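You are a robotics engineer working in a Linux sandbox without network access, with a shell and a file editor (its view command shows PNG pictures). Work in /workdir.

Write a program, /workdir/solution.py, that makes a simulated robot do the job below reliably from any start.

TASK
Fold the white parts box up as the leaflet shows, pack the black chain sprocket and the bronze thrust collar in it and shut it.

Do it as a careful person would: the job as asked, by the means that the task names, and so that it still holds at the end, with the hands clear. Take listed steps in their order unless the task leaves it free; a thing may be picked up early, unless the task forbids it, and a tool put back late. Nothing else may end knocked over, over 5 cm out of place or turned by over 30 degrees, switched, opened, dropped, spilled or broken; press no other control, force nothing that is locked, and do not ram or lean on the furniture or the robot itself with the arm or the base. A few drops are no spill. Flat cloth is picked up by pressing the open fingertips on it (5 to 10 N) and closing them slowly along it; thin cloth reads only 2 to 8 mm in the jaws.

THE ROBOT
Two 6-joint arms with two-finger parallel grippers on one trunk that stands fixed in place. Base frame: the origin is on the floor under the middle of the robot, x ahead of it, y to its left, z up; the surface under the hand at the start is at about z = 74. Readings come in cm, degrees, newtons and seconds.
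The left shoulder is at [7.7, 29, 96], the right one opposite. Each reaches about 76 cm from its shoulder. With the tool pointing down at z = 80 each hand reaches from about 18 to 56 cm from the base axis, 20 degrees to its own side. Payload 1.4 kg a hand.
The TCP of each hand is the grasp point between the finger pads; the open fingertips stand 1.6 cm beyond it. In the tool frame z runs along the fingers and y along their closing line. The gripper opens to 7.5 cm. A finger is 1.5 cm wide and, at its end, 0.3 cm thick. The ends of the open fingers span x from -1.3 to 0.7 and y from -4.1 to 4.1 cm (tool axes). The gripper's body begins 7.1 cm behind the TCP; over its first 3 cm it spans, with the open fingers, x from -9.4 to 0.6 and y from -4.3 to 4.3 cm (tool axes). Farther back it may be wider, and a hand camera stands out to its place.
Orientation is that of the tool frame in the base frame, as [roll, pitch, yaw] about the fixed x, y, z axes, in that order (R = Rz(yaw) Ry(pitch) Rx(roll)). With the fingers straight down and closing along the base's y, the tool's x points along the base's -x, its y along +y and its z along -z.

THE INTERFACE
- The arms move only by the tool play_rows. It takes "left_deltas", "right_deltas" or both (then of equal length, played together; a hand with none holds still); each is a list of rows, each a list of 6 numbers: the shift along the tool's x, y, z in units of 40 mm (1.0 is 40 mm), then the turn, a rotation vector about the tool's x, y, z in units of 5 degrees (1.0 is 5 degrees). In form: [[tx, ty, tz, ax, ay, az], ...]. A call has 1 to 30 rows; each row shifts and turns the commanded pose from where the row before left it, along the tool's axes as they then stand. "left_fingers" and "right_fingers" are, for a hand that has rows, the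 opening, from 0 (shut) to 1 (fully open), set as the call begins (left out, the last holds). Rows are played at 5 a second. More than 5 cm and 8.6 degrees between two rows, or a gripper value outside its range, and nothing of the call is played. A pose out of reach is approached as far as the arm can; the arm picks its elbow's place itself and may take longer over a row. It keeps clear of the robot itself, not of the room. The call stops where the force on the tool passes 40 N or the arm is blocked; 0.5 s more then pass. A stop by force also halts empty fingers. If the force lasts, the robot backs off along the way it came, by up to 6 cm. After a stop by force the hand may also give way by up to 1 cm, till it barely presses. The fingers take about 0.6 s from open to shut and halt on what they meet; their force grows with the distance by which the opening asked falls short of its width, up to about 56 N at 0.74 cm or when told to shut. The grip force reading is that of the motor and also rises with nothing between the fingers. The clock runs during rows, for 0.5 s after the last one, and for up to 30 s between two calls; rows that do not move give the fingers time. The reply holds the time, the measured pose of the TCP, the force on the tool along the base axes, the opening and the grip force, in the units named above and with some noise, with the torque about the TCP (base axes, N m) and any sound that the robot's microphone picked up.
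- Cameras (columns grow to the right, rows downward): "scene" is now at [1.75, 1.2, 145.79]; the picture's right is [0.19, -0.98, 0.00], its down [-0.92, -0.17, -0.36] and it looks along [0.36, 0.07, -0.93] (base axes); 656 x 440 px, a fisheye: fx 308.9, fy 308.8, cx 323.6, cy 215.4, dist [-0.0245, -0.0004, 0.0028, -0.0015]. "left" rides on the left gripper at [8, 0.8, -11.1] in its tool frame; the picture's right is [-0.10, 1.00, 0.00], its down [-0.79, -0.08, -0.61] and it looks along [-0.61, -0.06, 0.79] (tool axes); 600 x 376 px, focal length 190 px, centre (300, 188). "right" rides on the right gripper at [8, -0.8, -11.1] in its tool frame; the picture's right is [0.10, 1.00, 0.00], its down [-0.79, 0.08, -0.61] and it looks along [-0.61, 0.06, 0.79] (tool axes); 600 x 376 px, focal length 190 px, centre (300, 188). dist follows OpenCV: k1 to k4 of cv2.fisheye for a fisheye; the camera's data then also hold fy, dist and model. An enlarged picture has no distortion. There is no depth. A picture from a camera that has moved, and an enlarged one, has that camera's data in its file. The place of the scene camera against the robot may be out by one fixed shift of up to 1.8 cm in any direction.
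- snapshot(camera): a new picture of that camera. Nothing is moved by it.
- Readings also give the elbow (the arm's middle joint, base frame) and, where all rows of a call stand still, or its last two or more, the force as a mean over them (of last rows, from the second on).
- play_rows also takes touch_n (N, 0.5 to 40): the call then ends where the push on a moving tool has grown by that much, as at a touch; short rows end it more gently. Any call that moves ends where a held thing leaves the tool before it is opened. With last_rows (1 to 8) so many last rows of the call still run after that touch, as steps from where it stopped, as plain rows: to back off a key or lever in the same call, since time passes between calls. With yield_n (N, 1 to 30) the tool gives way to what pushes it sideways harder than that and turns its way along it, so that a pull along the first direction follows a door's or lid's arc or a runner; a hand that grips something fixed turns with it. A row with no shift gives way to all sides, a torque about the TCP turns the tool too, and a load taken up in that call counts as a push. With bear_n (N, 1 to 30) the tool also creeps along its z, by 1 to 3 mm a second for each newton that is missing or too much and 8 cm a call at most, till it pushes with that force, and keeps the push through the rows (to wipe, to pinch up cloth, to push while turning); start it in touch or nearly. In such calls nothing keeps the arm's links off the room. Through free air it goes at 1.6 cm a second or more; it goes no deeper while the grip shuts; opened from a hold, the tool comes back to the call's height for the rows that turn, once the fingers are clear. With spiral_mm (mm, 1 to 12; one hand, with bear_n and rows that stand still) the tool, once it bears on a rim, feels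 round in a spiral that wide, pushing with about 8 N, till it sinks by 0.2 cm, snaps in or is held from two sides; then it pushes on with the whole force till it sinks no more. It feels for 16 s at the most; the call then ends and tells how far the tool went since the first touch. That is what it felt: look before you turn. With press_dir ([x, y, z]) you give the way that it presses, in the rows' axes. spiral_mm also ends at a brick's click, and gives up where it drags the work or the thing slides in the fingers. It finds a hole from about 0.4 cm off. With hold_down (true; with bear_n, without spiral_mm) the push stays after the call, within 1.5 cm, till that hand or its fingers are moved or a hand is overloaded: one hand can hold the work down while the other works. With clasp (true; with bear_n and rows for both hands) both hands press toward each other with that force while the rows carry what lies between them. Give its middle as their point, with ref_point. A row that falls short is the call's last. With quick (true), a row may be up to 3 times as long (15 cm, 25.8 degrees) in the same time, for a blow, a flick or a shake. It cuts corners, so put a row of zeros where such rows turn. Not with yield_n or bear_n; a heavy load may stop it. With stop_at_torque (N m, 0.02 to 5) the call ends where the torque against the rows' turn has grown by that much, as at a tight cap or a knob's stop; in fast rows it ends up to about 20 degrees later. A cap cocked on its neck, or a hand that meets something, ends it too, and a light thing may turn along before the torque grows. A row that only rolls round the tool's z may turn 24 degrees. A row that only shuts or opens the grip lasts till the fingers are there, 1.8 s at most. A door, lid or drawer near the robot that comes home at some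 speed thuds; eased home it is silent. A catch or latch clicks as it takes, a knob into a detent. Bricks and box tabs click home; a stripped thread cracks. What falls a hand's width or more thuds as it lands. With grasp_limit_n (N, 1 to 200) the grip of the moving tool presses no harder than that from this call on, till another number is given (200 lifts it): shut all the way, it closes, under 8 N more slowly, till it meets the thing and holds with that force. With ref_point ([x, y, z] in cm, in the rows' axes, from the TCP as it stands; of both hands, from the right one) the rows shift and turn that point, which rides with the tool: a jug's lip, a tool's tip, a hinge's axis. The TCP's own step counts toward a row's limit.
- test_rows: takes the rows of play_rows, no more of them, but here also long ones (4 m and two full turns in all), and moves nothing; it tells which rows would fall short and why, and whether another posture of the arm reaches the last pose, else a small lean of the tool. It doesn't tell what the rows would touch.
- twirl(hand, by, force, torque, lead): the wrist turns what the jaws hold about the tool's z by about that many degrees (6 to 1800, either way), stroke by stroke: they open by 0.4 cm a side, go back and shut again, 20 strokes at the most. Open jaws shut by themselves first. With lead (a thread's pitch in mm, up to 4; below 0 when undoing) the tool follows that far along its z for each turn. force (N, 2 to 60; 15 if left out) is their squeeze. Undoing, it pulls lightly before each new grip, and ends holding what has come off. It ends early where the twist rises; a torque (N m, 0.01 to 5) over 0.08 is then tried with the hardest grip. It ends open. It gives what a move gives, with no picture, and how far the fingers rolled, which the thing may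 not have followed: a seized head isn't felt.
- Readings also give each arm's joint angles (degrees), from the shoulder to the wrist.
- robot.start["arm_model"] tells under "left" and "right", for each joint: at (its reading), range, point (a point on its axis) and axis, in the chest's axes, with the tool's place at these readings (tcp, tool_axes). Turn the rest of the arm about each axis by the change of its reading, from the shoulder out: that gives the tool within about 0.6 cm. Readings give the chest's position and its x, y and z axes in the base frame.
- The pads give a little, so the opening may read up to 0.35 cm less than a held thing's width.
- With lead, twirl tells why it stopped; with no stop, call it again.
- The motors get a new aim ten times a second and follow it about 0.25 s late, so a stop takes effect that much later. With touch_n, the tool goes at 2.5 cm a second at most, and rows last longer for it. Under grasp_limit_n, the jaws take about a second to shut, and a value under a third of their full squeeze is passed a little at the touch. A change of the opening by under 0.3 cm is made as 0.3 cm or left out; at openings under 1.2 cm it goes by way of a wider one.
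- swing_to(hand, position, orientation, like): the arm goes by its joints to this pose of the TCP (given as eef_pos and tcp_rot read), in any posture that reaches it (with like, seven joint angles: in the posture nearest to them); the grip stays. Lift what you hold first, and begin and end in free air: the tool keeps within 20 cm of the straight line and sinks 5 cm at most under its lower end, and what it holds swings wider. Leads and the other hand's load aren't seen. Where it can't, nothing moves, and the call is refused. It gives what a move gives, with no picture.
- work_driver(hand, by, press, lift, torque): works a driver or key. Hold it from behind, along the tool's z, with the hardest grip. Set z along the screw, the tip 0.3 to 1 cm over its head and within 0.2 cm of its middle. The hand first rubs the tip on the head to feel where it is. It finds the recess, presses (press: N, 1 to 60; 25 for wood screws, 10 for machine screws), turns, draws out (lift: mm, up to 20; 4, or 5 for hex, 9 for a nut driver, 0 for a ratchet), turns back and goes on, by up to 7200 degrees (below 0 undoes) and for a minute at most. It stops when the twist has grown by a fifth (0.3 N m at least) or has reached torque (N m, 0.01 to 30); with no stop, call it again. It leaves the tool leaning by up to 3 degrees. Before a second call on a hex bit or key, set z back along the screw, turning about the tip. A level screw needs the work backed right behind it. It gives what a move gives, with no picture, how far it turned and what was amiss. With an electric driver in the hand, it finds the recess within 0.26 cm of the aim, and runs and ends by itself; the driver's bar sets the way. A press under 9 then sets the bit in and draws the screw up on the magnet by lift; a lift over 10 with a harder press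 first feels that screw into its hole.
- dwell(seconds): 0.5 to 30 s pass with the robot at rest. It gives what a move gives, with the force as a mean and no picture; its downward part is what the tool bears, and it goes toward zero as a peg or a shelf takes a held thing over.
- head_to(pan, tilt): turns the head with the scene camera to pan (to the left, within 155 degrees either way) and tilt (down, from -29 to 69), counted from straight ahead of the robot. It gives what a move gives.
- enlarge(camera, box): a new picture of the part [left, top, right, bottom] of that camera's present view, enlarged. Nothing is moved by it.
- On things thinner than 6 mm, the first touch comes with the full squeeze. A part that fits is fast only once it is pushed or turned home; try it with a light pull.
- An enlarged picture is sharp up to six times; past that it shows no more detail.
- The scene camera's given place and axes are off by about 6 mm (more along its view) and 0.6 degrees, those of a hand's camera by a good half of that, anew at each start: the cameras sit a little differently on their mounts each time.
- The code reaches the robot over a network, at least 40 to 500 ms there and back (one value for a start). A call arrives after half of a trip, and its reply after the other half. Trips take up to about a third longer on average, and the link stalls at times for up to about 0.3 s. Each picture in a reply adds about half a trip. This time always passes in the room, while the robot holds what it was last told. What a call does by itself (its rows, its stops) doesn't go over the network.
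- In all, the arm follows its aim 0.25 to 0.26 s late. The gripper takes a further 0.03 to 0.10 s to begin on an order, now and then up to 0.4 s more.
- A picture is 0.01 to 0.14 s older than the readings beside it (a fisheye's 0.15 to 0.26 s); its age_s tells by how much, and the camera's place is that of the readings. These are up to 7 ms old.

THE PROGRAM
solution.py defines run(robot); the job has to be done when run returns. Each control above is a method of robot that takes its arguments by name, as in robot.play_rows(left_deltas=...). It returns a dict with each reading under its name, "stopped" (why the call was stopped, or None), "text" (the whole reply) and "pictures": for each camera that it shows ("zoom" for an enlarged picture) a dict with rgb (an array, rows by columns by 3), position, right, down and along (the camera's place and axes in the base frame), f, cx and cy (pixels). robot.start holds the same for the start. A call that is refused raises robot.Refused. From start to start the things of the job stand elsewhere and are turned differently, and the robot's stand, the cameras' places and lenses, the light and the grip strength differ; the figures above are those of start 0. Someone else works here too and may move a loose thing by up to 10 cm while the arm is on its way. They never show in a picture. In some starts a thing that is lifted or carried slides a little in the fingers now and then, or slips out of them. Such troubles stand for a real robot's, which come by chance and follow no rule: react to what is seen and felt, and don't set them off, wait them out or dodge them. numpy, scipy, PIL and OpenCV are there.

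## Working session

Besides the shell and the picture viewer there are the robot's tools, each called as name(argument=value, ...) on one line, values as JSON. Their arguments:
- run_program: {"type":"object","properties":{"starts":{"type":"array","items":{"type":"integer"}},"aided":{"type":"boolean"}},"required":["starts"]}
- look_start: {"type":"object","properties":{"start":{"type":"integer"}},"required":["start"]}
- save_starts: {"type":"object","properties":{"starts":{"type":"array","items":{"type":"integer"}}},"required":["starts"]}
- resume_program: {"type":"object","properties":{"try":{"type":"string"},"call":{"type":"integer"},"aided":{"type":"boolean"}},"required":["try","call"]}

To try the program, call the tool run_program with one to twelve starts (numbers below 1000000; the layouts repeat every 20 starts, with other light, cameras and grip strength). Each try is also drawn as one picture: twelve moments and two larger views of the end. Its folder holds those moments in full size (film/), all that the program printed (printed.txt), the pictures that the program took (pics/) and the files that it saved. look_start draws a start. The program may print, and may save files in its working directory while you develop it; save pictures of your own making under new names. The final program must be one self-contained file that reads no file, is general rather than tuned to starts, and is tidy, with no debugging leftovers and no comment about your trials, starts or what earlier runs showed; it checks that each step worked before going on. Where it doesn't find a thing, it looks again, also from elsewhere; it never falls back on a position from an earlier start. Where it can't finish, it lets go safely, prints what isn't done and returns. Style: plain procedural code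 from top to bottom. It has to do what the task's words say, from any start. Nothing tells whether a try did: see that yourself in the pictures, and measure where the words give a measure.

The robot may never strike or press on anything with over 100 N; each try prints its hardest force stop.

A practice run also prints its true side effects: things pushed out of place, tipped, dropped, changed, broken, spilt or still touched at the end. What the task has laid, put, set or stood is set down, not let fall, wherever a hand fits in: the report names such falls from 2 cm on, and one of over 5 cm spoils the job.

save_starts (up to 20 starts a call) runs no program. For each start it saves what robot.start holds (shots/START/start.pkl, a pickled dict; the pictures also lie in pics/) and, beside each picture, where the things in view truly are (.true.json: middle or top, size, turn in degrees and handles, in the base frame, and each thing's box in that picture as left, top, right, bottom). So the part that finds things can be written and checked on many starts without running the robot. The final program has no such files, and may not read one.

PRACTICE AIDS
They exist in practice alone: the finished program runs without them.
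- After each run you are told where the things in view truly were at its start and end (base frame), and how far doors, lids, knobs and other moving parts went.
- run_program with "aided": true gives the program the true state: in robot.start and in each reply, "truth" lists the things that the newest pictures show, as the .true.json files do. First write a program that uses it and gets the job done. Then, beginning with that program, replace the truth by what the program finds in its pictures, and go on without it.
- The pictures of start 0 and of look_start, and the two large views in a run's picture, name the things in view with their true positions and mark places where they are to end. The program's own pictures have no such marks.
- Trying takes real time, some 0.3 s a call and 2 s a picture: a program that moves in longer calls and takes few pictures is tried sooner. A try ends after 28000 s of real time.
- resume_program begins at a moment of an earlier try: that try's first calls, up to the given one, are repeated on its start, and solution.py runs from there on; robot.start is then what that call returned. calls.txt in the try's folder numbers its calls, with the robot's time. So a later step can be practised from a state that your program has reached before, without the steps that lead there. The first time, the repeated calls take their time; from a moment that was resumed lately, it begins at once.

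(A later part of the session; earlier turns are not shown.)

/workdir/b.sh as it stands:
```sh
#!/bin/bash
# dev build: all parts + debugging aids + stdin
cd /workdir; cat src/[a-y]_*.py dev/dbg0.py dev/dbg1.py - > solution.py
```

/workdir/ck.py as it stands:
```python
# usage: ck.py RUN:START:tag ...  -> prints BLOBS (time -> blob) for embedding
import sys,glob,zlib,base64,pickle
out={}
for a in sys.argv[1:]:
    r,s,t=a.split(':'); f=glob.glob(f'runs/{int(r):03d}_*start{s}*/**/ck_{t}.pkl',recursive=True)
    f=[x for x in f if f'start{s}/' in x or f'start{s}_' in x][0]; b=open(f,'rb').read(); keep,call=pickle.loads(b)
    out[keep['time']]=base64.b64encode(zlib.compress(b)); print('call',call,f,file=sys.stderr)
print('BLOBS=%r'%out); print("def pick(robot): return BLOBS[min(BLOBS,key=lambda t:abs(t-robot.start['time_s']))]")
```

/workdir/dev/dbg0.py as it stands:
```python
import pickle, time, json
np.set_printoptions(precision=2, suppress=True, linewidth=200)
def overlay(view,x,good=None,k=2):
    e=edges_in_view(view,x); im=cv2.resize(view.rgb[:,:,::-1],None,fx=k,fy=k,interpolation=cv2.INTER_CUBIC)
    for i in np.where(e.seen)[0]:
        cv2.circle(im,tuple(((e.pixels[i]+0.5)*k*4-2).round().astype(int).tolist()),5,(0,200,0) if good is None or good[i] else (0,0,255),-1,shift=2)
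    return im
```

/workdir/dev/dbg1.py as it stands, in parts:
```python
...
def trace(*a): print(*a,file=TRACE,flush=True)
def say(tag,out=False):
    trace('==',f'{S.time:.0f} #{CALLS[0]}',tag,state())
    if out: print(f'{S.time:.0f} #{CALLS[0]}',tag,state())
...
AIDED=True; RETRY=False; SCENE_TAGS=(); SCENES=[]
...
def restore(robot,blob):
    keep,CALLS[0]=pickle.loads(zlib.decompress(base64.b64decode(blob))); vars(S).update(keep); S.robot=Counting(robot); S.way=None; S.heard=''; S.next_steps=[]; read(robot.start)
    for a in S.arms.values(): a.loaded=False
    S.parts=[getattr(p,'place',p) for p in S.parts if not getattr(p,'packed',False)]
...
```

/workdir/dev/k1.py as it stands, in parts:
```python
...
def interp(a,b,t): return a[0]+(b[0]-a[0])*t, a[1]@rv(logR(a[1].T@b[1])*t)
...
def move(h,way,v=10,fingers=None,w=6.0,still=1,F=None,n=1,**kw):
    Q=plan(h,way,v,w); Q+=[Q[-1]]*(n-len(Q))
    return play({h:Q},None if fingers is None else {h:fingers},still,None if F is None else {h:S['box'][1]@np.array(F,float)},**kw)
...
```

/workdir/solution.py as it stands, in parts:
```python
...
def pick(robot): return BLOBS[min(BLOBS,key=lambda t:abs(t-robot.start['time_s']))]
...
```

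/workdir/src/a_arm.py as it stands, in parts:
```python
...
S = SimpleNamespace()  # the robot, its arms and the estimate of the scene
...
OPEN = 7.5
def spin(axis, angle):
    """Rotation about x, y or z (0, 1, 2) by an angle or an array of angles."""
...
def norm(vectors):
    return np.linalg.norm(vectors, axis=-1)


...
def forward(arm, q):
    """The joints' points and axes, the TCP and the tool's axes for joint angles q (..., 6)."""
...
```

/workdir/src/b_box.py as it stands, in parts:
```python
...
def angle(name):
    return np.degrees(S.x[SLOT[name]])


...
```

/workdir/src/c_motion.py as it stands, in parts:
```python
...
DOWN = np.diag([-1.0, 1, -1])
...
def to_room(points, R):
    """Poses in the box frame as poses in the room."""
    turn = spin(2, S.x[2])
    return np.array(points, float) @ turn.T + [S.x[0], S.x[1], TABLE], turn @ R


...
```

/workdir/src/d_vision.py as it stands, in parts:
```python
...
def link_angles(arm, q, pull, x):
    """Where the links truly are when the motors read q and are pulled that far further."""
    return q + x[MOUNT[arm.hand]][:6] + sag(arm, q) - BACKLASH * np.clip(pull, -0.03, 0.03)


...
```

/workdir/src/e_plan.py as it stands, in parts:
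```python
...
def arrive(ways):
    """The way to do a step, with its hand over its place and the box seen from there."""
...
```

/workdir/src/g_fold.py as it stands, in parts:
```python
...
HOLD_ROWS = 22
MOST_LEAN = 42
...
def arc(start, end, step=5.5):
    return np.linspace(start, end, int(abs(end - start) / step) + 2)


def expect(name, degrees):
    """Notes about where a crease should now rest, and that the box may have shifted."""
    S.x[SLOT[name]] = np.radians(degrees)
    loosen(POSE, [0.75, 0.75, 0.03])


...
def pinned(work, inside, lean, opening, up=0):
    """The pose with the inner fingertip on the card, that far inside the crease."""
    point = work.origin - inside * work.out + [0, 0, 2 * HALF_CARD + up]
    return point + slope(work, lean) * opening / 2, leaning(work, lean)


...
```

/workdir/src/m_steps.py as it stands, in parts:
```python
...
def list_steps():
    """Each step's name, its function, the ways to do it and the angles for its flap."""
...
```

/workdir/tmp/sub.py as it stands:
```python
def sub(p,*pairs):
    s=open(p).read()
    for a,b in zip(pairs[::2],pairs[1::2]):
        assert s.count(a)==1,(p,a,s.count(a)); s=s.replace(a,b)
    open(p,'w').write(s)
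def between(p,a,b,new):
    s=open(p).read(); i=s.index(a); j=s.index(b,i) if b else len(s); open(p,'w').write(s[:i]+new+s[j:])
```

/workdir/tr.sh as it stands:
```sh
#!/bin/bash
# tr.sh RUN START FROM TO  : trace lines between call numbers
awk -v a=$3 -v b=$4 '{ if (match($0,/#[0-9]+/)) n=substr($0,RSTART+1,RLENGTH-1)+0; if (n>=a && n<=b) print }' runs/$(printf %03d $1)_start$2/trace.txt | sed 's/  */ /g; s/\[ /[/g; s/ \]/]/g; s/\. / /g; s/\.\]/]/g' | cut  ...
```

View /workdir/tmp/a.png

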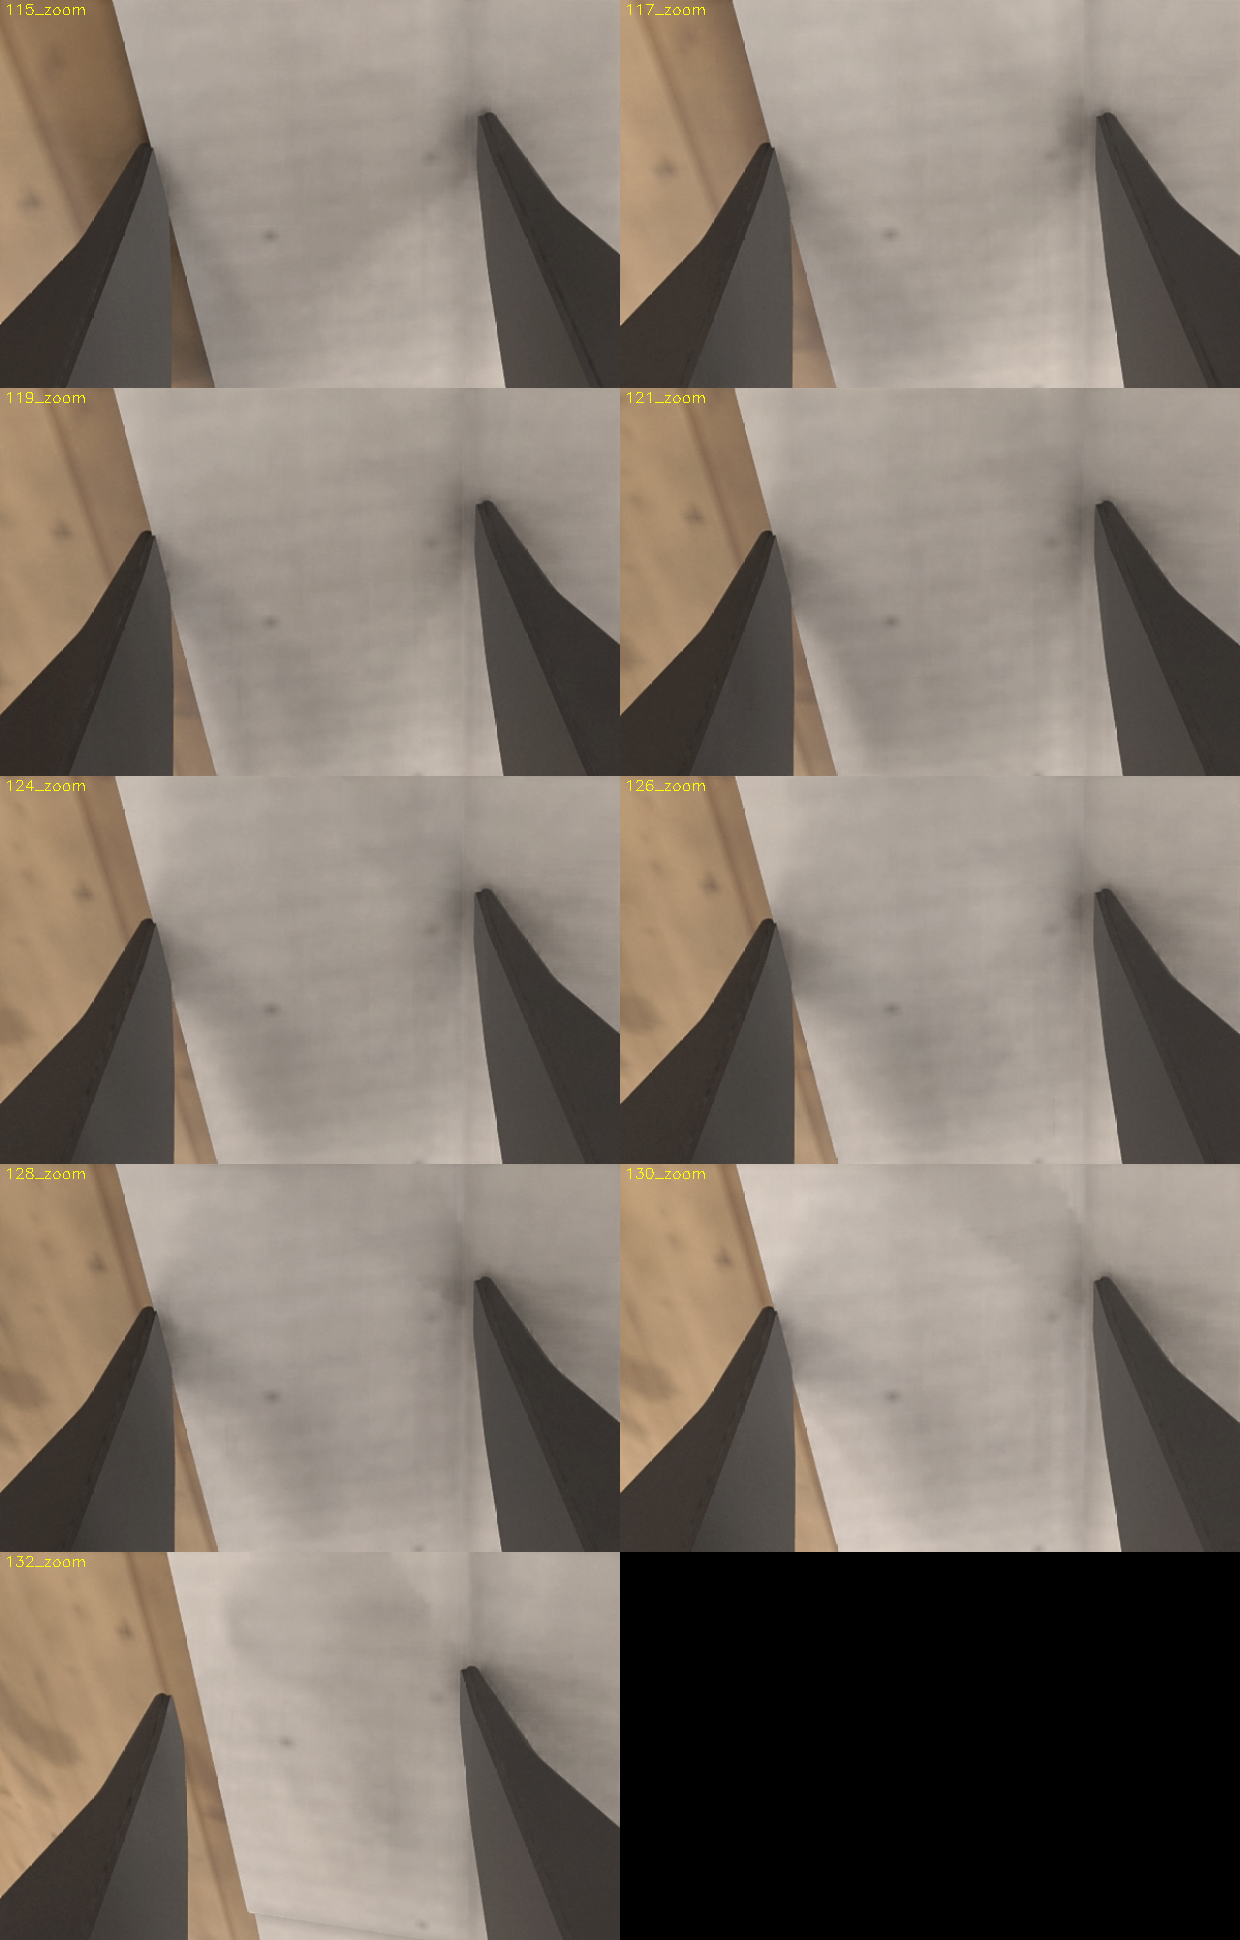

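```bash
cd /workdir; cat > tmp/e_prise.py <<'EOF'
def pin(work, inside, lean, force):
    move(work.arm, [pinned(work, inside, lean, OPEN, up) for up in (6, 1)], opening=OPEN)
    move(work.arm, [pinned(work, inside, lean, OPEN)], speed=1.2, force=[0, 0, -force], rows=8)
def prise(work, most):
    arm, start = work.arm, angle(work.name)
    reach = work.length * np.cos(np.radians(start))
    inside, lean = OPEN - 0.55 - reach, np.interp(start, [0, 15], [-5, -1])
    pin(work, inside, lean, 23)
    narrowest = np.cos(np.radians([MOST_LEAN, most - MOST_LEAN])) @ [inside, work.length]
    move(arm, [pinned(work, inside, lean, OPEN - 0.55)], rows=4, opening=narrowest, grasp_limit_n=10)
    gap = max(arm.opening, work.length + 0.5)
    inside = gap - reach
    move(arm, [pinned(work, inside, 4, gap - 0.1)], turn_speed=5)
    move(arm, [pinned(work, inside, 16, gap - 0.27)], turn_speed=15, opening=narrowest, grasp_limit_n=14)
    poses = [pinned(work, inside, x, gap - x / 60) for x in arc(16, MOST_LEAN)]
    move(arm, poses, force=[0, 0, -19], turn_speed=20, opening=narrowest, grasp_limit_n=17)
    move(arm, poses[-1:], force=[0, 0, -14], rows=HOLD_ROWS)
    move(arm, [pinned(work, inside, 36, OPEN)], opening=OPEN, force=[0, 0, -4], rows=3)
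    move(arm, [pinned(work, inside, 15, OPEN, 4)], force=[0, 0, 0])
    expect(work.name, 25)
def run(robot):
    global AIDED; AIDED=False
    restore(robot,pick(robot)); ways=list_steps()[1][2]
    with suppress(Failed): prise(arrive(ways),172)
    say('end',True)
EOF
(python3 ck.py 49:1:1; cat tmp/e_prise.py) | ./b.sh
```

```text
call 85 runs/049_start1/ck_1.pkl
```

resume_program(try="049_start1", call=85, aided=true)

```text
start 1: the program ran to its end; ended at 168 s after 7 calls; force stops 1, the hardest at 40 N; side effects: order box is still touched; picture: runs/065_start1/film.png
truly, at the start (base frame, cm): white parts box middle [43.1, 10.2, 74.1], turned 0.0 degrees; black chain sprocket middle [53.2, -16.7, 74.8], turned -79.0 degrees; white parts box inside top [43.1, 10.4, 74.3], turned 0.0 degrees; bronze thrust collar middle [38.2, -13.8, 74.8], turned 54.0 degrees; white parts box left lid wing middle [33.9, 30.9, 74.1], turned to 0.0 degrees (shut 90.0, open 0.0); white parts box lid flap middle [43.3, 40.0, 74.1], turned to 0.0 degrees (shut 90.0, open 0.0); white parts box lid middle [43.2, 30.5, 74.1], turned to 0.0 degrees (shut 90.0, open 0.0); white parts box left back ear middle [32.8, 20.5, 74.1], turned to 0.0 degrees (shut 90.0, open 0.0); white parts box back wall middle [43.2, 20.6, 74.1], turned to -0.0 degrees (shut 90.0, open 0.0); white parts box right lid wing middle [52.5, 30.8, 74.1], turned to 0.0 degrees (shut 90.0, open 0.0); white parts box left side middle [32.7, 10.3, 74.1], turned to -0.0 degrees (shut 90.0, open 0.0); white parts box right back ear middle [53.6, 20.4, 74.1], turned to 0.0 degrees (shut 90.0, open 0.0)
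truly, at the end (base frame, cm): white parts box middle [38.7, 20.6, 74.1], turned -2.0 degrees; black chain sprocket middle [49.5, -33.1, 74.8], turned -98.0 degrees; white parts box inside top [38.7, 20.7, 74.3], turned -2.0 degrees; bronze thrust collar middle [39.3, -33.7, 74.8], turned 26.0 degrees; white parts box right side middle [49.1, 20.3, 74.2], turned to 1.8 degrees (shut 90.0, open 0.0); white parts box right back ear middle [49.4, 30.5, 74.2], turned to 0.0 degrees (shut 90.0, open 0.0); white parts box right front ear middle [48.7, 10.0, 74.2], turned to 0.0 degrees (shut 90.0, open 0.0); white parts box back wall middle [39.0, 31.0, 74.2], turned to 0.0 degrees (shut 90.0, open 0.0); white parts box front wall middle [38.3, 10.1, 74.2], turned to 0.0 degrees (shut 90.0, open 0.0); white parts box wall top middle [38.2, 7.1, 74.2], turned to 1.0 degrees (shut 90.0, open 0.0); white parts box inner wall middle [38.2, 4.2, 75.1], turned to 19.2 degrees (shut 90.0, open 0.0); white parts box right lid wing middle [48.6, 40.9, 74.2], turned to 0.0 degrees (shut 90.0, open 0.0); white parts box left side middle [28.2, 20.9, 74.2], turned to 0.0 degrees (shut 90.0, open 0.0); white parts box lid middle [39.3, 40.9, 74.2], turned to -0.0 degrees (shut 90.0, open 0.0); white parts box left back ear middle [28.6, 31.1, 74.2], turned to 0.0 degrees (shut 90.0, open 0.0); white parts box left front ear middle [27.9, 10.6, 74.2], turned to 0.1 degrees (shut 90.0, open 0.0)
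truly, parts that move: white parts box left lid wing turns from 90 (shut) to 0 (open) degrees: 0 at the start, 0 to 0 on the way, 0 at the end; white parts box lid flap turns from 90 (shut) to 0 (open) degrees: 0 at the start, 0 to 0 on the way, 0 at the end; white parts box lid turns from 90 (shut) to 0 (open) degrees: 0 at the start, 0 to 0 on the way, -0 at the end; white parts box left back ear turns from 90 (shut) to 0 (open) degrees: 0 at the start, 0 to 0 on the way, 0 at the end; white parts box back wall turns from 90 (shut) to 0 (open) degrees: -0 at the start, -0 to -0 on the way, 0 at the end; white parts box right lid wing turns from 90 (shut) to 0 (open) degrees: 0 at the start, 0 to 0 on the way, 0 at the end; white parts box left side turns from 90 (shut) to 0 (open) degrees: -0 at the start, -0 to -0 on the way, 0 at the end; white parts box right back ear turns from 90 (shut) to 0 (open) degrees: 0 at the start, 0 to 0 on the way, 0 at the end
168 #92 end inner=19 s+=2 B[38.7, 20.6, 74.1],-2,0
```

```bash
cd /workdir; ./tr.sh 65 1 89 200
```

```text
#89 pin:2 l [9.9 0 -0] d [-0.7 0.3 -0.2] F [-2 1 25] op 7.45 g 0 inner=19 B[38.8, 20.5, 74.2],-2,0
#90 prise:6 l [9.7 0 -0] d [0.6 0.2 -0.2] F [4 -1 18] op 5.54 g 11 inner=19 B[38.9, 20.5, 74.1],-2,0
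#91 prise:9 l [10.1 0 0.5] d [-0.2 0.3 -0.4] F [6 -1 18] op 5.52 g 10 inner=19 s+=8 B[38.9, 20.5, 74.1],-2,0
 >> stopped in row 6 (left hand): the force on the tool passed its limit at 40 N (the readings are from after the stop); the commanded pose is now the measured one
#92 prise:10 l [10 0.3 1] d [0 0 0] F [-3 1 4] op 5.18 g 0 STOP inner=19 s+=2 B[38.7, 20.6, 74.1],-2,0
== 168 #92 end inner=19 s+=2 B[38.7, 20.6, 74.1],-2,0
PRINT #92 168 #92 end inner=19 s+=2 B[38.7, 20.6, 74.1],-2,0
```

```bash
cd /workdir; cat > tmp/e_prise.py <<'EOF'
def pin(work, inside, lean, force):
    move(work.arm, [pinned(work, inside, lean, OPEN, up) for up in (6, 1)], opening=OPEN)
    move(work.arm, [pinned(work, inside, lean, OPEN)], speed=1.2, force=[0, 0, -force], rows=8)
def prise(work, most):
    arm, start = work.arm, angle(work.name)
    reach = work.length * np.cos(np.radians(start))
    inside, lean = OPEN - 0.55 - reach, np.interp(start, [0, 15], [-5, -1])
    pin(work, inside, lean, 23)
    narrowest = work.length-1
    move(arm, [pinned(work, inside, lean, OPEN - 0.55)], rows=4, opening=narrowest, grasp_limit_n=10)
    gap = max(arm.opening, work.length + 0.5)
    inside = gap - reach
    push = 23 + np.clip(26-arm.felt[2], -4, 8)
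    move(arm, [pinned(work, inside, 4, gap - 0.1)], turn_speed=5, force=[0,0,-push])
    for x in (11,18,26,34,42):
        move(arm, [pinned(work, inside, x, gap - x/60)], turn_speed=12, opening=narrowest, grasp_limit_n=11, force=[0,0,-push+x/10])
        if arm.opening<narrowest+0.2: break
    else: move(arm, [pinned(work, inside, x, gap - x/60)], force=[0, 0, -14], rows=HOLD_ROWS)
    move(arm, [pinned(work, inside, x-6, OPEN)], opening=OPEN, force=[0, 0, -4], rows=3)
    move(arm, [pinned(work, inside, 15, OPEN, 4)], force=[0, 0, 0])
    expect(work.name, 25)
def run(robot):
    global AIDED; AIDED=False
    restore(robot,pick(robot)); ways=list_steps()[1][2]
    with suppress(Failed): prise(arrive(ways),172)
    say('end',True)
EOF
(python3 ck.py 49:1:1 49:11:1 49:12:1; cat tmp/e_prise.py) | ./b.sh
```

```text
call 85 runs/049_start1/ck_1.pkl
call 87 runs/049_start11/ck_1.pkl
call 76 runs/049_start12/ck_1.pkl
```

resume_program(try="049_start1", call=85, aided=true)

```text
start 1: the program ran to its end; ended at 177 s after 11 calls; force stops 0; side effects: none; picture: runs/066_start1/film.png
truly, at the start (base frame, cm): white parts box middle [43.1, 10.2, 74.1], turned 0.0 degrees; black chain sprocket middle [53.2, -16.7, 74.8], turned -79.0 degrees; white parts box inside top [43.1, 10.4, 74.3], turned 0.0 degrees; bronze thrust collar middle [38.2, -13.8, 74.8], turned 54.0 degrees; white parts box left lid wing middle [33.9, 30.9, 74.1], turned to 0.0 degrees (shut 90.0, open 0.0); white parts box lid flap middle [43.3, 40.0, 74.1], turned to 0.0 degrees (shut 90.0, open 0.0); white parts box lid middle [43.2, 30.5, 74.1], turned to 0.0 degrees (shut 90.0, open 0.0); white parts box left back ear middle [32.8, 20.5, 74.1], turned to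 0.0 degrees (shut 90.0, open 0.0); white parts box back wall middle [43.2, 20.6, 74.1], turned to -0.0 degrees (shut 90.0, open 0.0); white parts box right lid wing middle [52.5, 30.8, 74.1], turned to 0.0 degrees (shut 90.0, open 0.0); white parts box left side middle [32.7, 10.3, 74.1], turned to -0.0 degrees (shut 90.0, open 0.0); white parts box right back ear middle [53.6, 20.4, 74.1], turned to 0.0 degrees (shut 90.0, open 0.0)
truly, at the end (base frame, cm): white parts box middle [38.2, 20.6, 74.2], turned -2.0 degrees; black chain sprocket middle [49.5, -33.1, 74.8], turned -98.0 degrees; white parts box inside top [38.2, 20.8, 74.3], turned -2.0 degrees; bronze thrust collar middle [39.3, -33.7, 74.8], turned 26.0 degrees; white parts box right side middle [48.6, 20.3, 74.4], turned to 4.5 degrees (shut 90.0, open 0.0); white parts box right back ear middle [48.9, 30.6, 74.4], turned to 0.0 degrees (shut 90.0, open 0.0); white parts box right front ear middle [48.3, 10.1, 74.4], turned to 0.0 degrees (shut 90.0, open 0.0); white parts box back wall middle [38.5, 31.0, 74.2], turned to 0.0 degrees (shut 90.0, open 0.0); white parts box front wall middle [37.9, 10.2, 74.2], turned to 0.0 degrees (shut 90.0, open 0.0); white parts box wall top middle [37.8, 7.1, 74.2], turned to 1.0 degrees (shut 90.0, open 0.0); white parts box inner wall middle [37.7, 4.2, 75.1], turned to 19.2 degrees (shut 90.0, open 0.0); white parts box right lid wing middle [48.1, 41.0, 74.2], turned to 0.0 degrees (shut 90.0, open 0.0); white parts box left side middle [27.8, 21.0, 74.2], turned to 0.0 degrees (shut 90.0, open 0.0); white parts box lid middle [38.8, 40.9, 74.2], turned to -0.0 degrees (shut 90.0, open 0.0); white parts box left back ear middle [28.1, 31.2, 74.2], turned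 to 0.0 degrees (shut 90.0, open 0.0); white parts box left front ear middle [27.5, 10.7, 74.2], turned to 0.1 degrees (shut 90.0, open 0.0)
truly, parts that move: white parts box left lid wing turns from 90 (shut) to 0 (open) degrees: 0 at the start, 0 to 0 on the way, 0 at the end; white parts box lid flap turns from 90 (shut) to 0 (open) degrees: 0 at the start, 0 to 0 on the way, 0 at the end; white parts box lid turns from 90 (shut) to 0 (open) degrees: 0 at the start, 0 to 0 on the way, -0 at the end; white parts box left back ear turns from 90 (shut) to 0 (open) degrees: 0 at the start, 0 to 0 on the way, 0 at the end; white parts box back wall turns from 90 (shut) to 0 (open) degrees: -0 at the start, -0 to -0 on the way, 0 at the end; white parts box right lid wing turns from 90 (shut) to 0 (open) degrees: 0 at the start, 0 to 0 on the way, 0 at the end; white parts box left side turns from 90 (shut) to 0 (open) degrees: -0 at the start, -0 to -0 on the way, 0 at the end; white parts box right back ear turns from 90 (shut) to 0 (open) degrees: 0 at the start, 0 to 0 on the way, 0 at the end
176 #96 end inner=19 s+=4 B[38.2, 20.6, 74.2],-2,0
```

```bash
cd /workdir; ./tr.sh 66 1 89 200
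```

```text
#89 pin:2 l [9.9 0 -0] d [-0.7 0.4 -0.2] F [-2 1 25] op 7.45 g 0 inner=19 B[38.8, 20.5, 74.2],-2,0
#90 prise:6 l [9.7 0 -0] d [0.5 0.2 -0.2] F [4 -1 18] op 5.57 g 12 inner=19 B[38.9, 20.5, 74.1],-2,0
#91 prise:10 l [10.1 0 0.5] d [-0.3 0.3 -0.5] F [6 -1 25] op 5.54 g 10 inner=19 s+=8 B[38.9, 20.5, 74.1],-2,0
#92 prise:12 l [10 0 0.8] d [-0.4 0.3 -0.5] F [8 -2 23] op 5.51 g 8 inner=19 s+=15 B[38.8, 20.5, 74.1],-2,0
 >> stopped in row 4 (left hand): the arm was blocked (hand on something outside); the commanded pose is now the measured one
#93 prise:12 l [9.8 0 1.2] d [0.2 0.2 0.1] F [0 -0 1] op 5.18 g 0 inner=19 s+=4 B[38.8, 20.5, 74.2],-2,0
 >> stopped in row 8 (left hand): the arm was blocked (hand on something outside); the commanded pose is now the measured one
#94 prise:12 l [9.6 0 1.5] d [-0.6 0.3 -0.2] F [-1 2 5] op 4.54 g 0 inner=19 s+=4 B[38.4, 20.6, 74.1],-2,0
#95 prise:15 l [10.7 0 1.6] d [-0.2 0.5 -0] F [-2 -1 8] op 7.46 g 0 inner=19 s+=4 B[38.3, 20.6, 74.1],-2,0
#96 prise:16 l [10.8 0 5.3] d [-0.5 0.3 -1.1] F [1 -0 -3] op 7.50 g 0 inner=19 s+=4 B[38.2, 20.6, 74.2],-2,0
== 176 #96 end inner=19 s+=4 B[38.2, 20.6, 74.2],-2,0
PRINT #96 176 #96 end inner=19 s+=4 B[38.2, 20.6, 74.2],-2,0
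```

```bash
cd /workdir; cat > tmp/e_prise.py <<'EOF'
def tl(work):
    arm=work.arm; _, _, p, R = forward(arm, link_angles(arm, arm.q, arm.sent - arm.q, S.x)); R=spin(2,S.x[2]).T@R
    a=np.cross(work.out,[0,0,1]); trace('   lean',round(np.degrees(np.arcsin(R[:,2]@work.out)),1),'side',round(np.degrees(np.arcsin(R[:,2]@a)),1),'yaw',round(np.degrees(np.arcsin(R[:,0]@work.out)),1),'M',(np.array(S.reply[arm.hand+'_moment'])@spin(2,S.x[2]))@a)
_read2=read
def read(r): S.reply=r; return _read2(r)
def pin(work, inside, lean, force):
    move(work.arm, [pinned(work, inside, lean, OPEN, up) for up in (6, 1)], opening=OPEN); tl(work)
    move(work.arm, [pinned(work, inside, lean, OPEN)], speed=1.2, force=[0, 0, -force], rows=8); tl(work)
def prise(work, most):
    arm, start = work.arm, angle(work.name)
    reach = work.length * np.cos(np.radians(start))
    inside, lean = OPEN - 0.55 - reach, np.interp(start, [0, 15], [-2, -1])
    pin(work, inside, lean, 25)
    narrowest = work.length-1
    move(arm, [pinned(work, inside, lean, OPEN - 0.55)], rows=4, opening=narrowest, grasp_limit_n=10); tl(work)
    gap = max(arm.opening, work.length + 0.5)
    inside = gap - reach
    push = 25
    move(arm, [pinned(work, inside, 4, gap - 0.1)], turn_speed=5, force=[0,0,-push]); tl(work)
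    for x in (11,18,26,34,42):
        move(arm, [pinned(work, inside, x, gap - x/60)], turn_speed=12, force=[0,0,-push+x/10]); tl(work)
        if arm.opening<narrowest+0.2: break
    else: move(arm, [pinned(work, inside, x, gap - x/60)], force=[0, 0, -14], rows=HOLD_ROWS)
    move(arm, [pinned(work, inside, x-6, OPEN)], opening=OPEN, force=[0, 0, -4], rows=3)
    move(arm, [pinned(work, inside, 15, OPEN, 4)], force=[0, 0, 0])
    expect(work.name, 25)
def run(robot):
    global AIDED; AIDED=False
    restore(robot,pick(robot))
    for k in (1,2):
        with suppress(Failed): prise(arrive(list_steps()[k][2]),172)
    say('end',True)
EOF
(python3 ck.py 49:1:1 49:11:1 49:12:1; cat tmp/e_prise.py) | ./b.sh
```

```text
call 85 runs/049_start1/ck_1.pkl
call 87 runs/049_start11/ck_1.pkl
call 76 runs/049_start12/ck_1.pkl
```

resume_program(try="049_start1", call=85, aided=true)

```text
start 1: the program ran to its end; ended at 177 s after 14 calls; force stops 0; side effects: none; picture: runs/067_start1/film.png
truly, at the start (base frame, cm): white parts box middle [43.1, 10.2, 74.1], turned 0.0 degrees; black chain sprocket middle [53.2, -16.7, 74.8], turned -79.0 degrees; white parts box inside top [43.1, 10.4, 74.3], turned 0.0 degrees; bronze thrust collar middle [38.2, -13.8, 74.8], turned 54.0 degrees; white parts box left lid wing middle [33.9, 30.9, 74.1], turned to 0.0 degrees (shut 90.0, open 0.0); white parts box lid flap middle [43.3, 40.0, 74.1], turned to 0.0 degrees (shut 90.0, open 0.0); white parts box lid middle [43.2, 30.5, 74.1], turned to 0.0 degrees (shut 90.0, open 0.0); white parts box left back ear middle [32.8, 20.5, 74.1], turned to 0.0 degrees (shut 90.0, open 0.0); white parts box back wall middle [43.2, 20.6, 74.1], turned to -0.0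 degrees (shut 90.0, open 0.0); white parts box right lid wing middle [52.5, 30.8, 74.1], turned to 0.0 degrees (shut 90.0, open 0.0); white parts box left side middle [32.7, 10.3, 74.1], turned to -0.0 degrees (shut 90.0, open 0.0); white parts box right back ear middle [53.6, 20.4, 74.1], turned to 0.0 degrees (shut 90.0, open 0.0)
truly, at the end (base frame, cm): white parts box middle [38.6, 20.6, 74.2], turned -2.0 degrees; black chain sprocket middle [49.5, -33.1, 74.8], turned -98.0 degrees; white parts box inside top [38.6, 20.8, 74.3], turned -2.0 degrees; bronze thrust collar middle [39.3, -33.7, 74.8], turned 26.0 degrees; white parts box left side middle [28.2, 21.0, 74.2], turned to 0.0 degrees (shut 90.0, open 0.0); white parts box left back ear middle [28.5, 31.2, 74.2], turned to 0.0 degrees (shut 90.0, open 0.0); white parts box left front ear middle [27.9, 10.7, 74.2], turned to 0.1 degrees (shut 90.0, open 0.0); white parts box back wall middle [38.9, 31.0, 74.2], turned to 0.0 degrees (shut 90.0, open 0.0); white parts box front wall middle [38.2, 10.2, 74.2], turned to 0.1 degrees (shut 90.0, open 0.0); white parts box wall top middle [38.1, 7.1, 74.2], turned to 1.0 degrees (shut 90.0, open 0.0); white parts box inner wall middle [38.0, 4.2, 75.1], turned to 19.2 degrees (shut 90.0, open 0.0); white parts box right side middle [49.0, 20.3, 74.4], turned to 6.0 degrees (shut 90.0, open 0.0); white parts box left lid wing middle [30.0, 41.6, 74.2], turned to 0.0 degrees (shut 90.0, open 0.0); white parts box right back ear middle [49.3, 30.5, 74.4], turned to 0.0 degrees (shut 90.0, open 0.0); white parts box right front ear middle [48.6, 10.0, 74.4], turned to 0.0 degrees (shut 90.0, open 0.0); white parts box lid middle [39.3, 40.9, 74.1], turned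 to -0.0 degrees (shut 90.0, open 0.0)
truly, parts that move: white parts box left lid wing turns from 90 (shut) to 0 (open) degrees: 0 at the start, 0 to 0 on the way, 0 at the end; white parts box lid flap turns from 90 (shut) to 0 (open) degrees: 0 at the start, 0 to 0 on the way, 0 at the end; white parts box lid turns from 90 (shut) to 0 (open) degrees: 0 at the start, 0 to 0 on the way, -0 at the end; white parts box left back ear turns from 90 (shut) to 0 (open) degrees: 0 at the start, 0 to 0 on the way, 0 at the end; white parts box back wall turns from 90 (shut) to 0 (open) degrees: -0 at the start, -0 to -0 on the way, 0 at the end; white parts box right lid wing turns from 90 (shut) to 0 (open) degrees: 0 at the start, 0 to 0 on the way, 0 at the end; white parts box left side turns from 90 (shut) to 0 (open) degrees: -0 at the start, -0 to -0 on the way, 0 at the end; white parts box right back ear turns from 90 (shut) to 0 (open) degrees: 0 at the start, 0 to 0 on the way, 0 at the end
177 #99 end inner=19 s+=6 B[38.6, 20.6, 74.2],-2,0
```

```bash
cd /workdir; ./tr.sh 67 1 88 200 | sed 's/inner=19//; s/B\[.*//'
```

```text
#88 pin:1 l [9.9 0 1.2] d [-0 0.3 0.2] F [-0 -0 2] op 7.50 g 0  
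 lean -1.9 side -0.0 yaw 0.3 M -0.0996473491298535
#89 pin:2 l [9.9 0 0.2] d [-0.9 0.6 -0.5] F [-4 1 26] op 7.46 g 0  
 lean -3.7 side -1.0 yaw 0.3 M 0.8319054612175124
#90 prise:6 l [9.7 0 0.2] d [-0.4 0.6 -0.4] F [5 -1 20] op 6.92 g 14  
 lean -2.9 side -1.1 yaw 0.3 M -0.7393741155695872
#91 prise:10 l [9.6 0 0.5] d [-0.6 0.6 -0.4] F [6 -0 21] op 6.89 g 12  s+=8 
 lean 2.5 side -1.2 yaw 0.4 M -0.9089014756722881
#92 prise:12 l [9.5 0 0.9] d [-0.7 0.7 -0.4] F [7 -0 20] op 6.83 g 9  s+=17 
 lean 9.3 side -1.3 yaw 0.6 M -0.8893641389177989
#93 prise:12 l [9.4 0 1.3] d [-1.4 0.7 -0.7] F [4 0 20] op 4.75 g 0  s+=6 
 lean 15.3 side -1.5 yaw 1.0 M -0.4195107323497203
#94 prise:12 l [9.1 0 1.7] d [-1.5 0.7 -0.9] F [5 -0 18] op 4.36 g 0  s+=6 
 lean 22.4 side -1.3 yaw 1.0 M -0.37009072418190697
#95 prise:15 l [9.8 0 1.6] d [-0 0.6 0.1] F [-5 -0 5] op 7.45 g 0  s+=6 
#96 prise:16 l [9.9 0 5.3] d [0.2 0.2 -0.1] F [-0 -0 -3] op 7.46 g 0  s+=6 
#97 rise:5 l [9.8 0 8] d [0.3 0.1 0.1] F [0 -1 -3] op 7.46 g 0  s+=6 
#98 travel:9 l [-9.4 0 10.1] d [-0 0.1 0.2] F [3 0 -0] op 7.46 g 0  s+=6 
 look 1 #99 l ok=False 0/0.00 dpose [-0.5 1.1] 1.3 {'s+': 19.0} 0.2s  s+=6 
== 177 #99 end  s+=6 
PRINT #99 177 #99 end  s+=6 
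```

```bash
cd /workdir; python3 - <<'EOF'
import sys; sys.path.insert(0,'tmp')
from sub import *
between('tmp/e_prise.py',"    move(arm, [pinned(work, inside, 4, gap","    else: move(arm","""    move(arm, [pinned(work, inside, 3, gap - 0.1)], turn_speed=6); tl(work)
    for x in (10,17,24,32,42):
        gap = max(arm.opening - 0.3, work.length - 0.5)
        inside = max(gap - reach, 0) + 0.2
        move(arm, [pinned(work, inside, x, gap)], turn_speed=15, force=[0,0,-push+x/10], opening=gap-0.17); tl(work)
""")
sub('tmp/e_prise.py',"        with suppress(Failed): prise(arrive(list_steps()[k][2]),172)","        with suppress(Failed): w=arrive(list_steps()[k][2]); S.doubt={w.name:(0,120)}; prise(w,172)")
EOF
(python3 ck.py 49:1:1 49:11:1 49:12:1; cat tmp/e_prise.py) | ./b.sh
```

```text
call 85 runs/049_start1/ck_1.pkl
call 87 runs/049_start11/ck_1.pkl
call 76 runs/049_start12/ck_1.pkl
```

resume_program(try="049_start1", call=85, aided=true)

```text
start 1: the program ran to its end; ended at 208 s after 29 calls; force stops 0; side effects: none; picture: runs/068_start1/film.png
truly, at the start (base frame, cm): white parts box middle [43.1, 10.2, 74.1], turned 0.0 degrees; black chain sprocket middle [53.2, -16.7, 74.8], turned -79.0 degrees; white parts box inside top [43.1, 10.4, 74.3], turned 0.0 degrees; bronze thrust collar middle [38.2, -13.8, 74.8], turned 54.0 degrees; white parts box left lid wing middle [33.9, 30.9, 74.1], turned to 0.0 degrees (shut 90.0, open 0.0); white parts box lid flap middle [43.3, 40.0, 74.1], turned to 0.0 degrees (shut 90.0, open 0.0); white parts box lid middle [43.2, 30.5, 74.1], turned to 0.0 degrees (shut 90.0, open 0.0); white parts box left back ear middle [32.8, 20.5, 74.1], turned to 0.0 degrees (shut 90.0, open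 0.0); white parts box back wall middle [43.2, 20.6, 74.1], turned to -0.0 degrees (shut 90.0, open 0.0); white parts box right lid wing middle [52.5, 30.8, 74.1], turned to 0.0 degrees (shut 90.0, open 0.0); white parts box left side middle [32.7, 10.3, 74.1], turned to -0.0 degrees (shut 90.0, open 0.0); white parts box right back ear middle [53.6, 20.4, 74.1], turned to 0.0 degrees (shut 90.0, open 0.0)
truly, at the end (base frame, cm): white parts box middle [39.1, 20.4, 74.2], turned -3.0 degrees; black chain sprocket middle [49.5, -33.1, 74.8], turned -98.0 degrees; white parts box inside top [39.1, 20.6, 74.3], turned -3.0 degrees; bronze thrust collar middle [39.3, -33.7, 74.8], turned 26.0 degrees; white parts box left side middle [28.7, 21.0, 74.2], turned to 0.0 degrees (shut 90.0, open 0.0); white parts box left back ear middle [29.2, 31.2, 74.2], turned to 1.3 degrees (shut 90.0, open 0.0); white parts box left front ear middle [28.2, 10.7, 74.2], turned to 0.6 degrees (shut 90.0, open 0.0); white parts box back wall middle [39.6, 30.9, 74.2], turned to 0.0 degrees (shut 90.0, open 0.0); white parts box front wall middle [38.6, 10.0, 74.2], turned to 0.1 degrees (shut 90.0, open 0.0); white parts box wall top middle [38.4, 6.9, 74.2], turned to 1.0 degrees (shut 90.0, open 0.0); white parts box inner wall middle [38.3, 4.1, 75.1], turned to 19.2 degrees (shut 90.0, open 0.0); white parts box left lid wing middle [30.8, 41.5, 74.2], turned to 0.0 degrees (shut 90.0, open 0.0); white parts box right side middle [49.5, 19.9, 74.2], turned to 0.0 degrees (shut 90.0, open 0.0); white parts box lid middle [40.1, 40.7, 74.2], turned to -0.0 degrees (shut 90.0, open 0.0); white parts box right back ear middle [50.0, 30.2, 74.2], turned to 0.1 degrees (shut 90.0, open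 0.0); white parts box right front ear middle [49.0, 9.7, 74.2], turned to 0.0 degrees (shut 90.0, open 0.0)
truly, parts that move: white parts box left lid wing turns from 90 (shut) to 0 (open) degrees: 0 at the start, 0 to 0 on the way, 0 at the end; white parts box lid flap turns from 90 (shut) to 0 (open) degrees: 0 at the start, 0 to 0 on the way, 0 at the end; white parts box lid turns from 90 (shut) to 0 (open) degrees: 0 at the start, -0.1 to 0 on the way, -0 at the end; white parts box left back ear turns from 90 (shut) to 0 (open) degrees: 0 at the start, 0 to 1.3 on the way, 1.3 at the end; white parts box back wall turns from 90 (shut) to 0 (open) degrees: -0 at the start, -0 to 0.1 on the way, 0 at the end; white parts box right lid wing turns from 90 (shut) to 0 (open) degrees: 0 at the start, 0 to 0 on the way, 0 at the end; white parts box left side turns from 90 (shut) to 0 (open) degrees: -0 at the start, -0 to -0 on the way, 0 at the end; white parts box right back ear turns from 90 (shut) to 0 (open) degrees: 0 at the start, 0 to 0.1 on the way, 0.1 at the end
208 #114 end inner=19 B[39.1, 20.4, 74.2],-3,0
```

```bash
cd /workdir; cat > tmp/p.sh <<'EOF'
./tr.sh $1 $2 0 900 | sed 's/inner=[0-9]*//; s/B\[.*//; s/M \(-*...\).*/M \1/' | grep -v 'travel\|rise:5\|taken\|PRINT' | sed ':a;N;$!ba;s/\n lean/ lean/g' | cut -c1-150
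EOF
bash tmp/p.sh 68 1
```

```text
 look 0 #87 l ok=True 124/0.94 dpose [-0.7 1.2] 1.4 {} 0.1s  
#88 pin:1 l [9.9 0 1.2] d [-0 0.4 0.3] F [-2 0 2] op 7.50 g 0   lean -2.1 side 0.1 yaw 0.8 M -0.0
#89 pin:2 l [9.9 0 0.2] d [-0.9 0.8 -0.6] F [-4 2 26] op 7.46 g 0   lean -3.7 side -0.9 yaw 0.7 M 0.8
#90 prise:6 l [9.7 0 0.2] d [-0.5 0.7 -0.5] F [6 -0 20] op 6.90 g 14   lean -3.0 side -1.0 yaw 0.6 M -0.7
#91 prise:10 l [9.6 0 0.5] d [-0.6 0.8 -0.4] F [6 -0 21] op 6.88 g 12  s+=7  lean 1.7 side -1.4 yaw 0.9 M -0.9
#92 prise:14 l [9.6 0 0.9] d [-0.8 0.9 -0.4] F [5 -0 21] op 6.31 g 0   lean 8.2 side -1.7 yaw 1.1 M -0.6
#93 prise:14 l [9.8 0 1.2] d [-1.4 0.9 -0.5] F [5 0 21] op 5.74 g 0   lean 13.8 side -1.4 yaw 1.3 M -0.5
#94 prise:14 l [9.9 0 1.4] d [-1.9 0.9 -0.6] F [3 1 22] op 5.15 g 0   lean 19.5 side -1.3 yaw 1.4 M -0.5
#95 prise:14 l [9.6 0 1.6] d [-1.9 0.9 -0.6] F [1 2 24] op 4.75 g 0   lean 27.3 side -1.4 yaw 1.3 M -0.5
#96 prise:14 l [9.3 0 2] d [-2.1 0.9 -1.2] F [-9 5 37] op 4.70 g 0   lean 37.0 side -0.9 yaw 0.8 M -0.7
#97 prise:15 l [9 0 1.7] d [-1.4 0.8 -0.5] F [-12 6 31] op 4.75 g 0  
#98 prise:16 l [10.5 0 2.5] d [-0.5 0.5 0.2] F [-2 -0 2] op 7.49 g 0  
#99 prise:17 l [11.1 0 5.3] d [0.6 -0.1 0.5] F [-4 -0 1] op 7.50 g 0  
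 look 1 #102 l ok=True 131/0.99 dpose [-0.7 1.2] 1.9 {} 0.4s  
#103 pin:1 l [-10 0 1.2] d [-0.3 0.2 -0.1] F [0 -1 2] op 7.50 g 0   lean -1.4 side -0.4 yaw 0.1 M 0.0
#104 pin:2 l [-10 0 0.2] d [-1.4 0.5 -0.2] F [-4 2 32] op 7.46 g 0   lean 0.6 side -0.2 yaw 0.4 M -1.0
#105 prise:6 l [-9.7 0 0.2] d [-0.8 0.5 -0.1] F [-4 1 26] op 5.89 g 15   lean 0.3 side -0.0 yaw 0.3 M -0.7
#106 prise:10 l [-10.1 0 0.5] d [0.3 0.5 -0.1] F [-3 0 25] op 4.50 g 0   lean 3.1 side 0.6 yaw 0.4 M -0.6
#107 prise:14 l [-9.9 0 0.7] d [0.3 0.4 0] F [-3 -0 25] op 4.85 g 0   lean 10.0 side 0.8 yaw 0.7 M -0.5
#108 prise:14 l [-9.9 0 1] d [0.3 0.4 -0] F [-4 0 24] op 4.82 g 0   lean 16.5 side 0.7 yaw 0.9 M -0.4
#109 prise:14 l [-9.8 0 1.3] d [0.4 0.3 -0.1] F [-4 0 23] op 4.81 g 0   lean 23.2 side 1.0 yaw 1.1 M -0.3
#110 prise:14 l [-9.6 0 1.6] d [0.5 0.3 -0.2] F [-3 -0 22] op 4.79 g 0   lean 31.2 side 0.8 yaw 1.1 M -0.2
#111 prise:14 l [-9.3 0 2] d [0.5 0.3 -0.3] F [-5 1 21] op 4.78 g 0   lean 40.8 side 0.9 yaw 1.1 M -0.2
#112 prise:15 l [-9.1 0 1.7] d [0.2 0.3 0.1] F [-4 -0 15] op 4.81 g 0  
#113 prise:16 l [-10.5 0 2.5] d [0.2 0.3 0.2] F [5 0 4] op 7.46 g 0  
#114 prise:17 l [-11.1 0 5.3] d [0.1 0.4 0] F [3 1 -1] op 7.50 g 0  
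== 208 #114 end  
```

```bash
cd /workdir; python3 - <<'EOF'
import sys; sys.path.insert(0,'tmp')
from sub import *
between('tmp/e_prise.py',"def prise(","def run(","""def prise(work, most):
    arm, start = work.arm, angle(work.name)
    reach = work.length * np.cos(np.radians(start))
    away = to_room(work.origin, DOWN)[0][:2] - arm.base[:2]
    far = (spin(2, S.x[2]) @ work.out)[:2] @ away / norm(away)
    inside, lean = OPEN - 0.55 - reach, np.interp(start, [0, 15], [-3.8 + 1.3 * far, -1])
    pin(work, inside, lean, 24 + 2 * far)
    narrowest = work.length-1
    move(arm, [pinned(work, inside, lean, OPEN - 0.55)], rows=4, opening=narrowest, grasp_limit_n=10); tl(work)
    gap = max(arm.opening, work.length + 0.5)
    inside = gap - reach
    move(arm, [pinned(work, inside, 9, gap - 0.15)], turn_speed=9); tl(work)
    move(arm, [pinned(work, inside, 13, gap - 0.3)], turn_speed=6, opening=narrowest, grasp_limit_n=15); tl(work)
    gap = max(arm.opening, work.length + 0.5)
    inside = gap - reach
    for x in (22,32,42):
        move(arm, [pinned(work, inside, x, gap - x / 60)], turn_speed=20, force=[0,0,-24+x/10]); tl(work)
        if arm.opening<narrowest+0.2: break
    else: move(arm, [pinned(work, inside, x, gap - x/60)], force=[0, 0, -14], rows=HOLD_ROWS)
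    move(arm, [pinned(work, inside, x-6, OPEN)], opening=OPEN, force=[0, 0, -4], rows=3)
    move(arm, [pinned(work, inside, 15, OPEN, 4)], force=[0, 0, 0])
    expect(work.name, 25)
""")
EOF
(python3 ck.py 49:1:1 49:11:1 49:12:1; cat tmp/e_prise.py) | ./b.sh
```

```text
call 85 runs/049_start1/ck_1.pkl
call 87 runs/049_start11/ck_1.pkl
call 76 runs/049_start12/ck_1.pkl
```

resume_program(try="049_start1", call=85, aided=true)

```text
start 1: the program ran to its end; ended at 192 s after 22 calls; force stops 0; side effects: none; picture: runs/069_start1/film.png
truly, at the start (base frame, cm): white parts box middle [43.1, 10.2, 74.1], turned 0.0 degrees; black chain sprocket middle [53.2, -16.7, 74.8], turned -79.0 degrees; white parts box inside top [43.1, 10.4, 74.3], turned 0.0 degrees; bronze thrust collar middle [38.2, -13.8, 74.8], turned 54.0 degrees; white parts box left lid wing middle [33.9, 30.9, 74.1], turned to 0.0 degrees (shut 90.0, open 0.0); white parts box lid flap middle [43.3, 40.0, 74.1], turned to 0.0 degrees (shut 90.0, open 0.0); white parts box lid middle [43.2, 30.5, 74.1], turned to 0.0 degrees (shut 90.0, open 0.0); white parts box left back ear middle [32.8, 20.5, 74.1], turned to 0.0 degrees (shut 90.0, open 0.0); white parts box back wall middle [43.2, 20.6, 74.1], turned to -0.0 degrees (shut 90.0, open 0.0); white parts box right lid wing middle [52.5, 30.8, 74.1], turned to 0.0 degrees (shut 90.0, open 0.0); white parts box left side middle [32.7, 10.3, 74.1], turned to -0.0 degrees (shut 90.0, open 0.0); white parts box right back ear middle [53.6, 20.4, 74.1], turned to 0.0 degrees (shut 90.0, open 0.0)
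truly, at the end (base frame, cm): white parts box middle [38.6, 20.6, 74.2], turned -2.0 degrees; black chain sprocket middle [49.5, -33.1, 74.8], turned -98.0 degrees; white parts box inside top [38.6, 20.8, 74.3], turned -2.0 degrees; bronze thrust collar middle [39.3, -33.7, 74.8], turned 26.0 degrees; white parts box left side middle [28.2, 21.0, 74.2], turned to 0.0 degrees (shut 90.0, open 0.0); white parts box left back ear middle [28.6, 31.2, 74.2], turned to 0.0 degrees (shut 90.0, open 0.0); white parts box left front ear middle [27.8, 10.7, 74.2], turned to 0.1 degrees (shut 90.0, open 0.0); white parts box back wall middle [39.0, 31.0, 74.2], turned to 0.0 degrees (shut 90.0, open 0.0); white parts box front wall middle [38.2, 10.2, 74.2], turned to 0.0 degrees (shut 90.0, open 0.0); white parts box wall top middle [38.1, 7.1, 74.2], turned to 1.0 degrees (shut 90.0, open 0.0); white parts box inner wall middle [38.0, 4.2, 75.1], turned to 19.2 degrees (shut 90.0, open 0.0); white parts box left lid wing middle [30.0, 41.5, 74.2], turned to 0.0 degrees (shut 90.0, open 0.0); white parts box right side middle [49.0, 20.2, 74.6], turned to 8.9 degrees (shut 90.0, open 0.0); white parts box lid middle [39.3, 40.9, 74.2], turned to -0.0 degrees (shut 90.0, open 0.0); white parts box right back ear middle [49.3, 30.5, 74.6], turned to 0.0 degrees (shut 90.0, open 0.0); white parts box right front ear middle [48.6, 10.0, 74.6], turned to 0.0 degrees (shut 90.0, open 0.0)
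truly, parts that move: white parts box left lid wing turns from 90 (shut) to 0 (open) degrees: 0 at the start, 0 to 0 on the way, 0 at the end; white parts box lid flap turns from 90 (shut) to 0 (open) degrees: 0 at the start, 0 to 0 on the way, 0 at the end; white parts box lid turns from 90 (shut) to 0 (open) degrees: 0 at the start, 0 to 0 on the way, -0 at the end; white parts box left back ear turns from 90 (shut) to 0 (open) degrees: 0 at the start, 0 to 0 on the way, 0 at the end; white parts box back wall turns from 90 (shut) to 0 (open) degrees: -0 at the start, -0 to -0 on the way, 0 at the end; white parts box right lid wing turns from 90 (shut) to 0 (open) degrees: 0 at the start, 0 to 0 on the way, 0 at the end; white parts box left side turns from 90 (shut) to 0 (open) degrees: -0 at the start, -0 to -0 on the way, 0 at the end; white parts box right back ear turns from 90 (shut) to 0 (open) degrees: 0 at the start, 0 to 0 on the way, 0 at the end
192 #107 end inner=19 s+=9 B[38.6, 20.6, 74.2],-2,0
```

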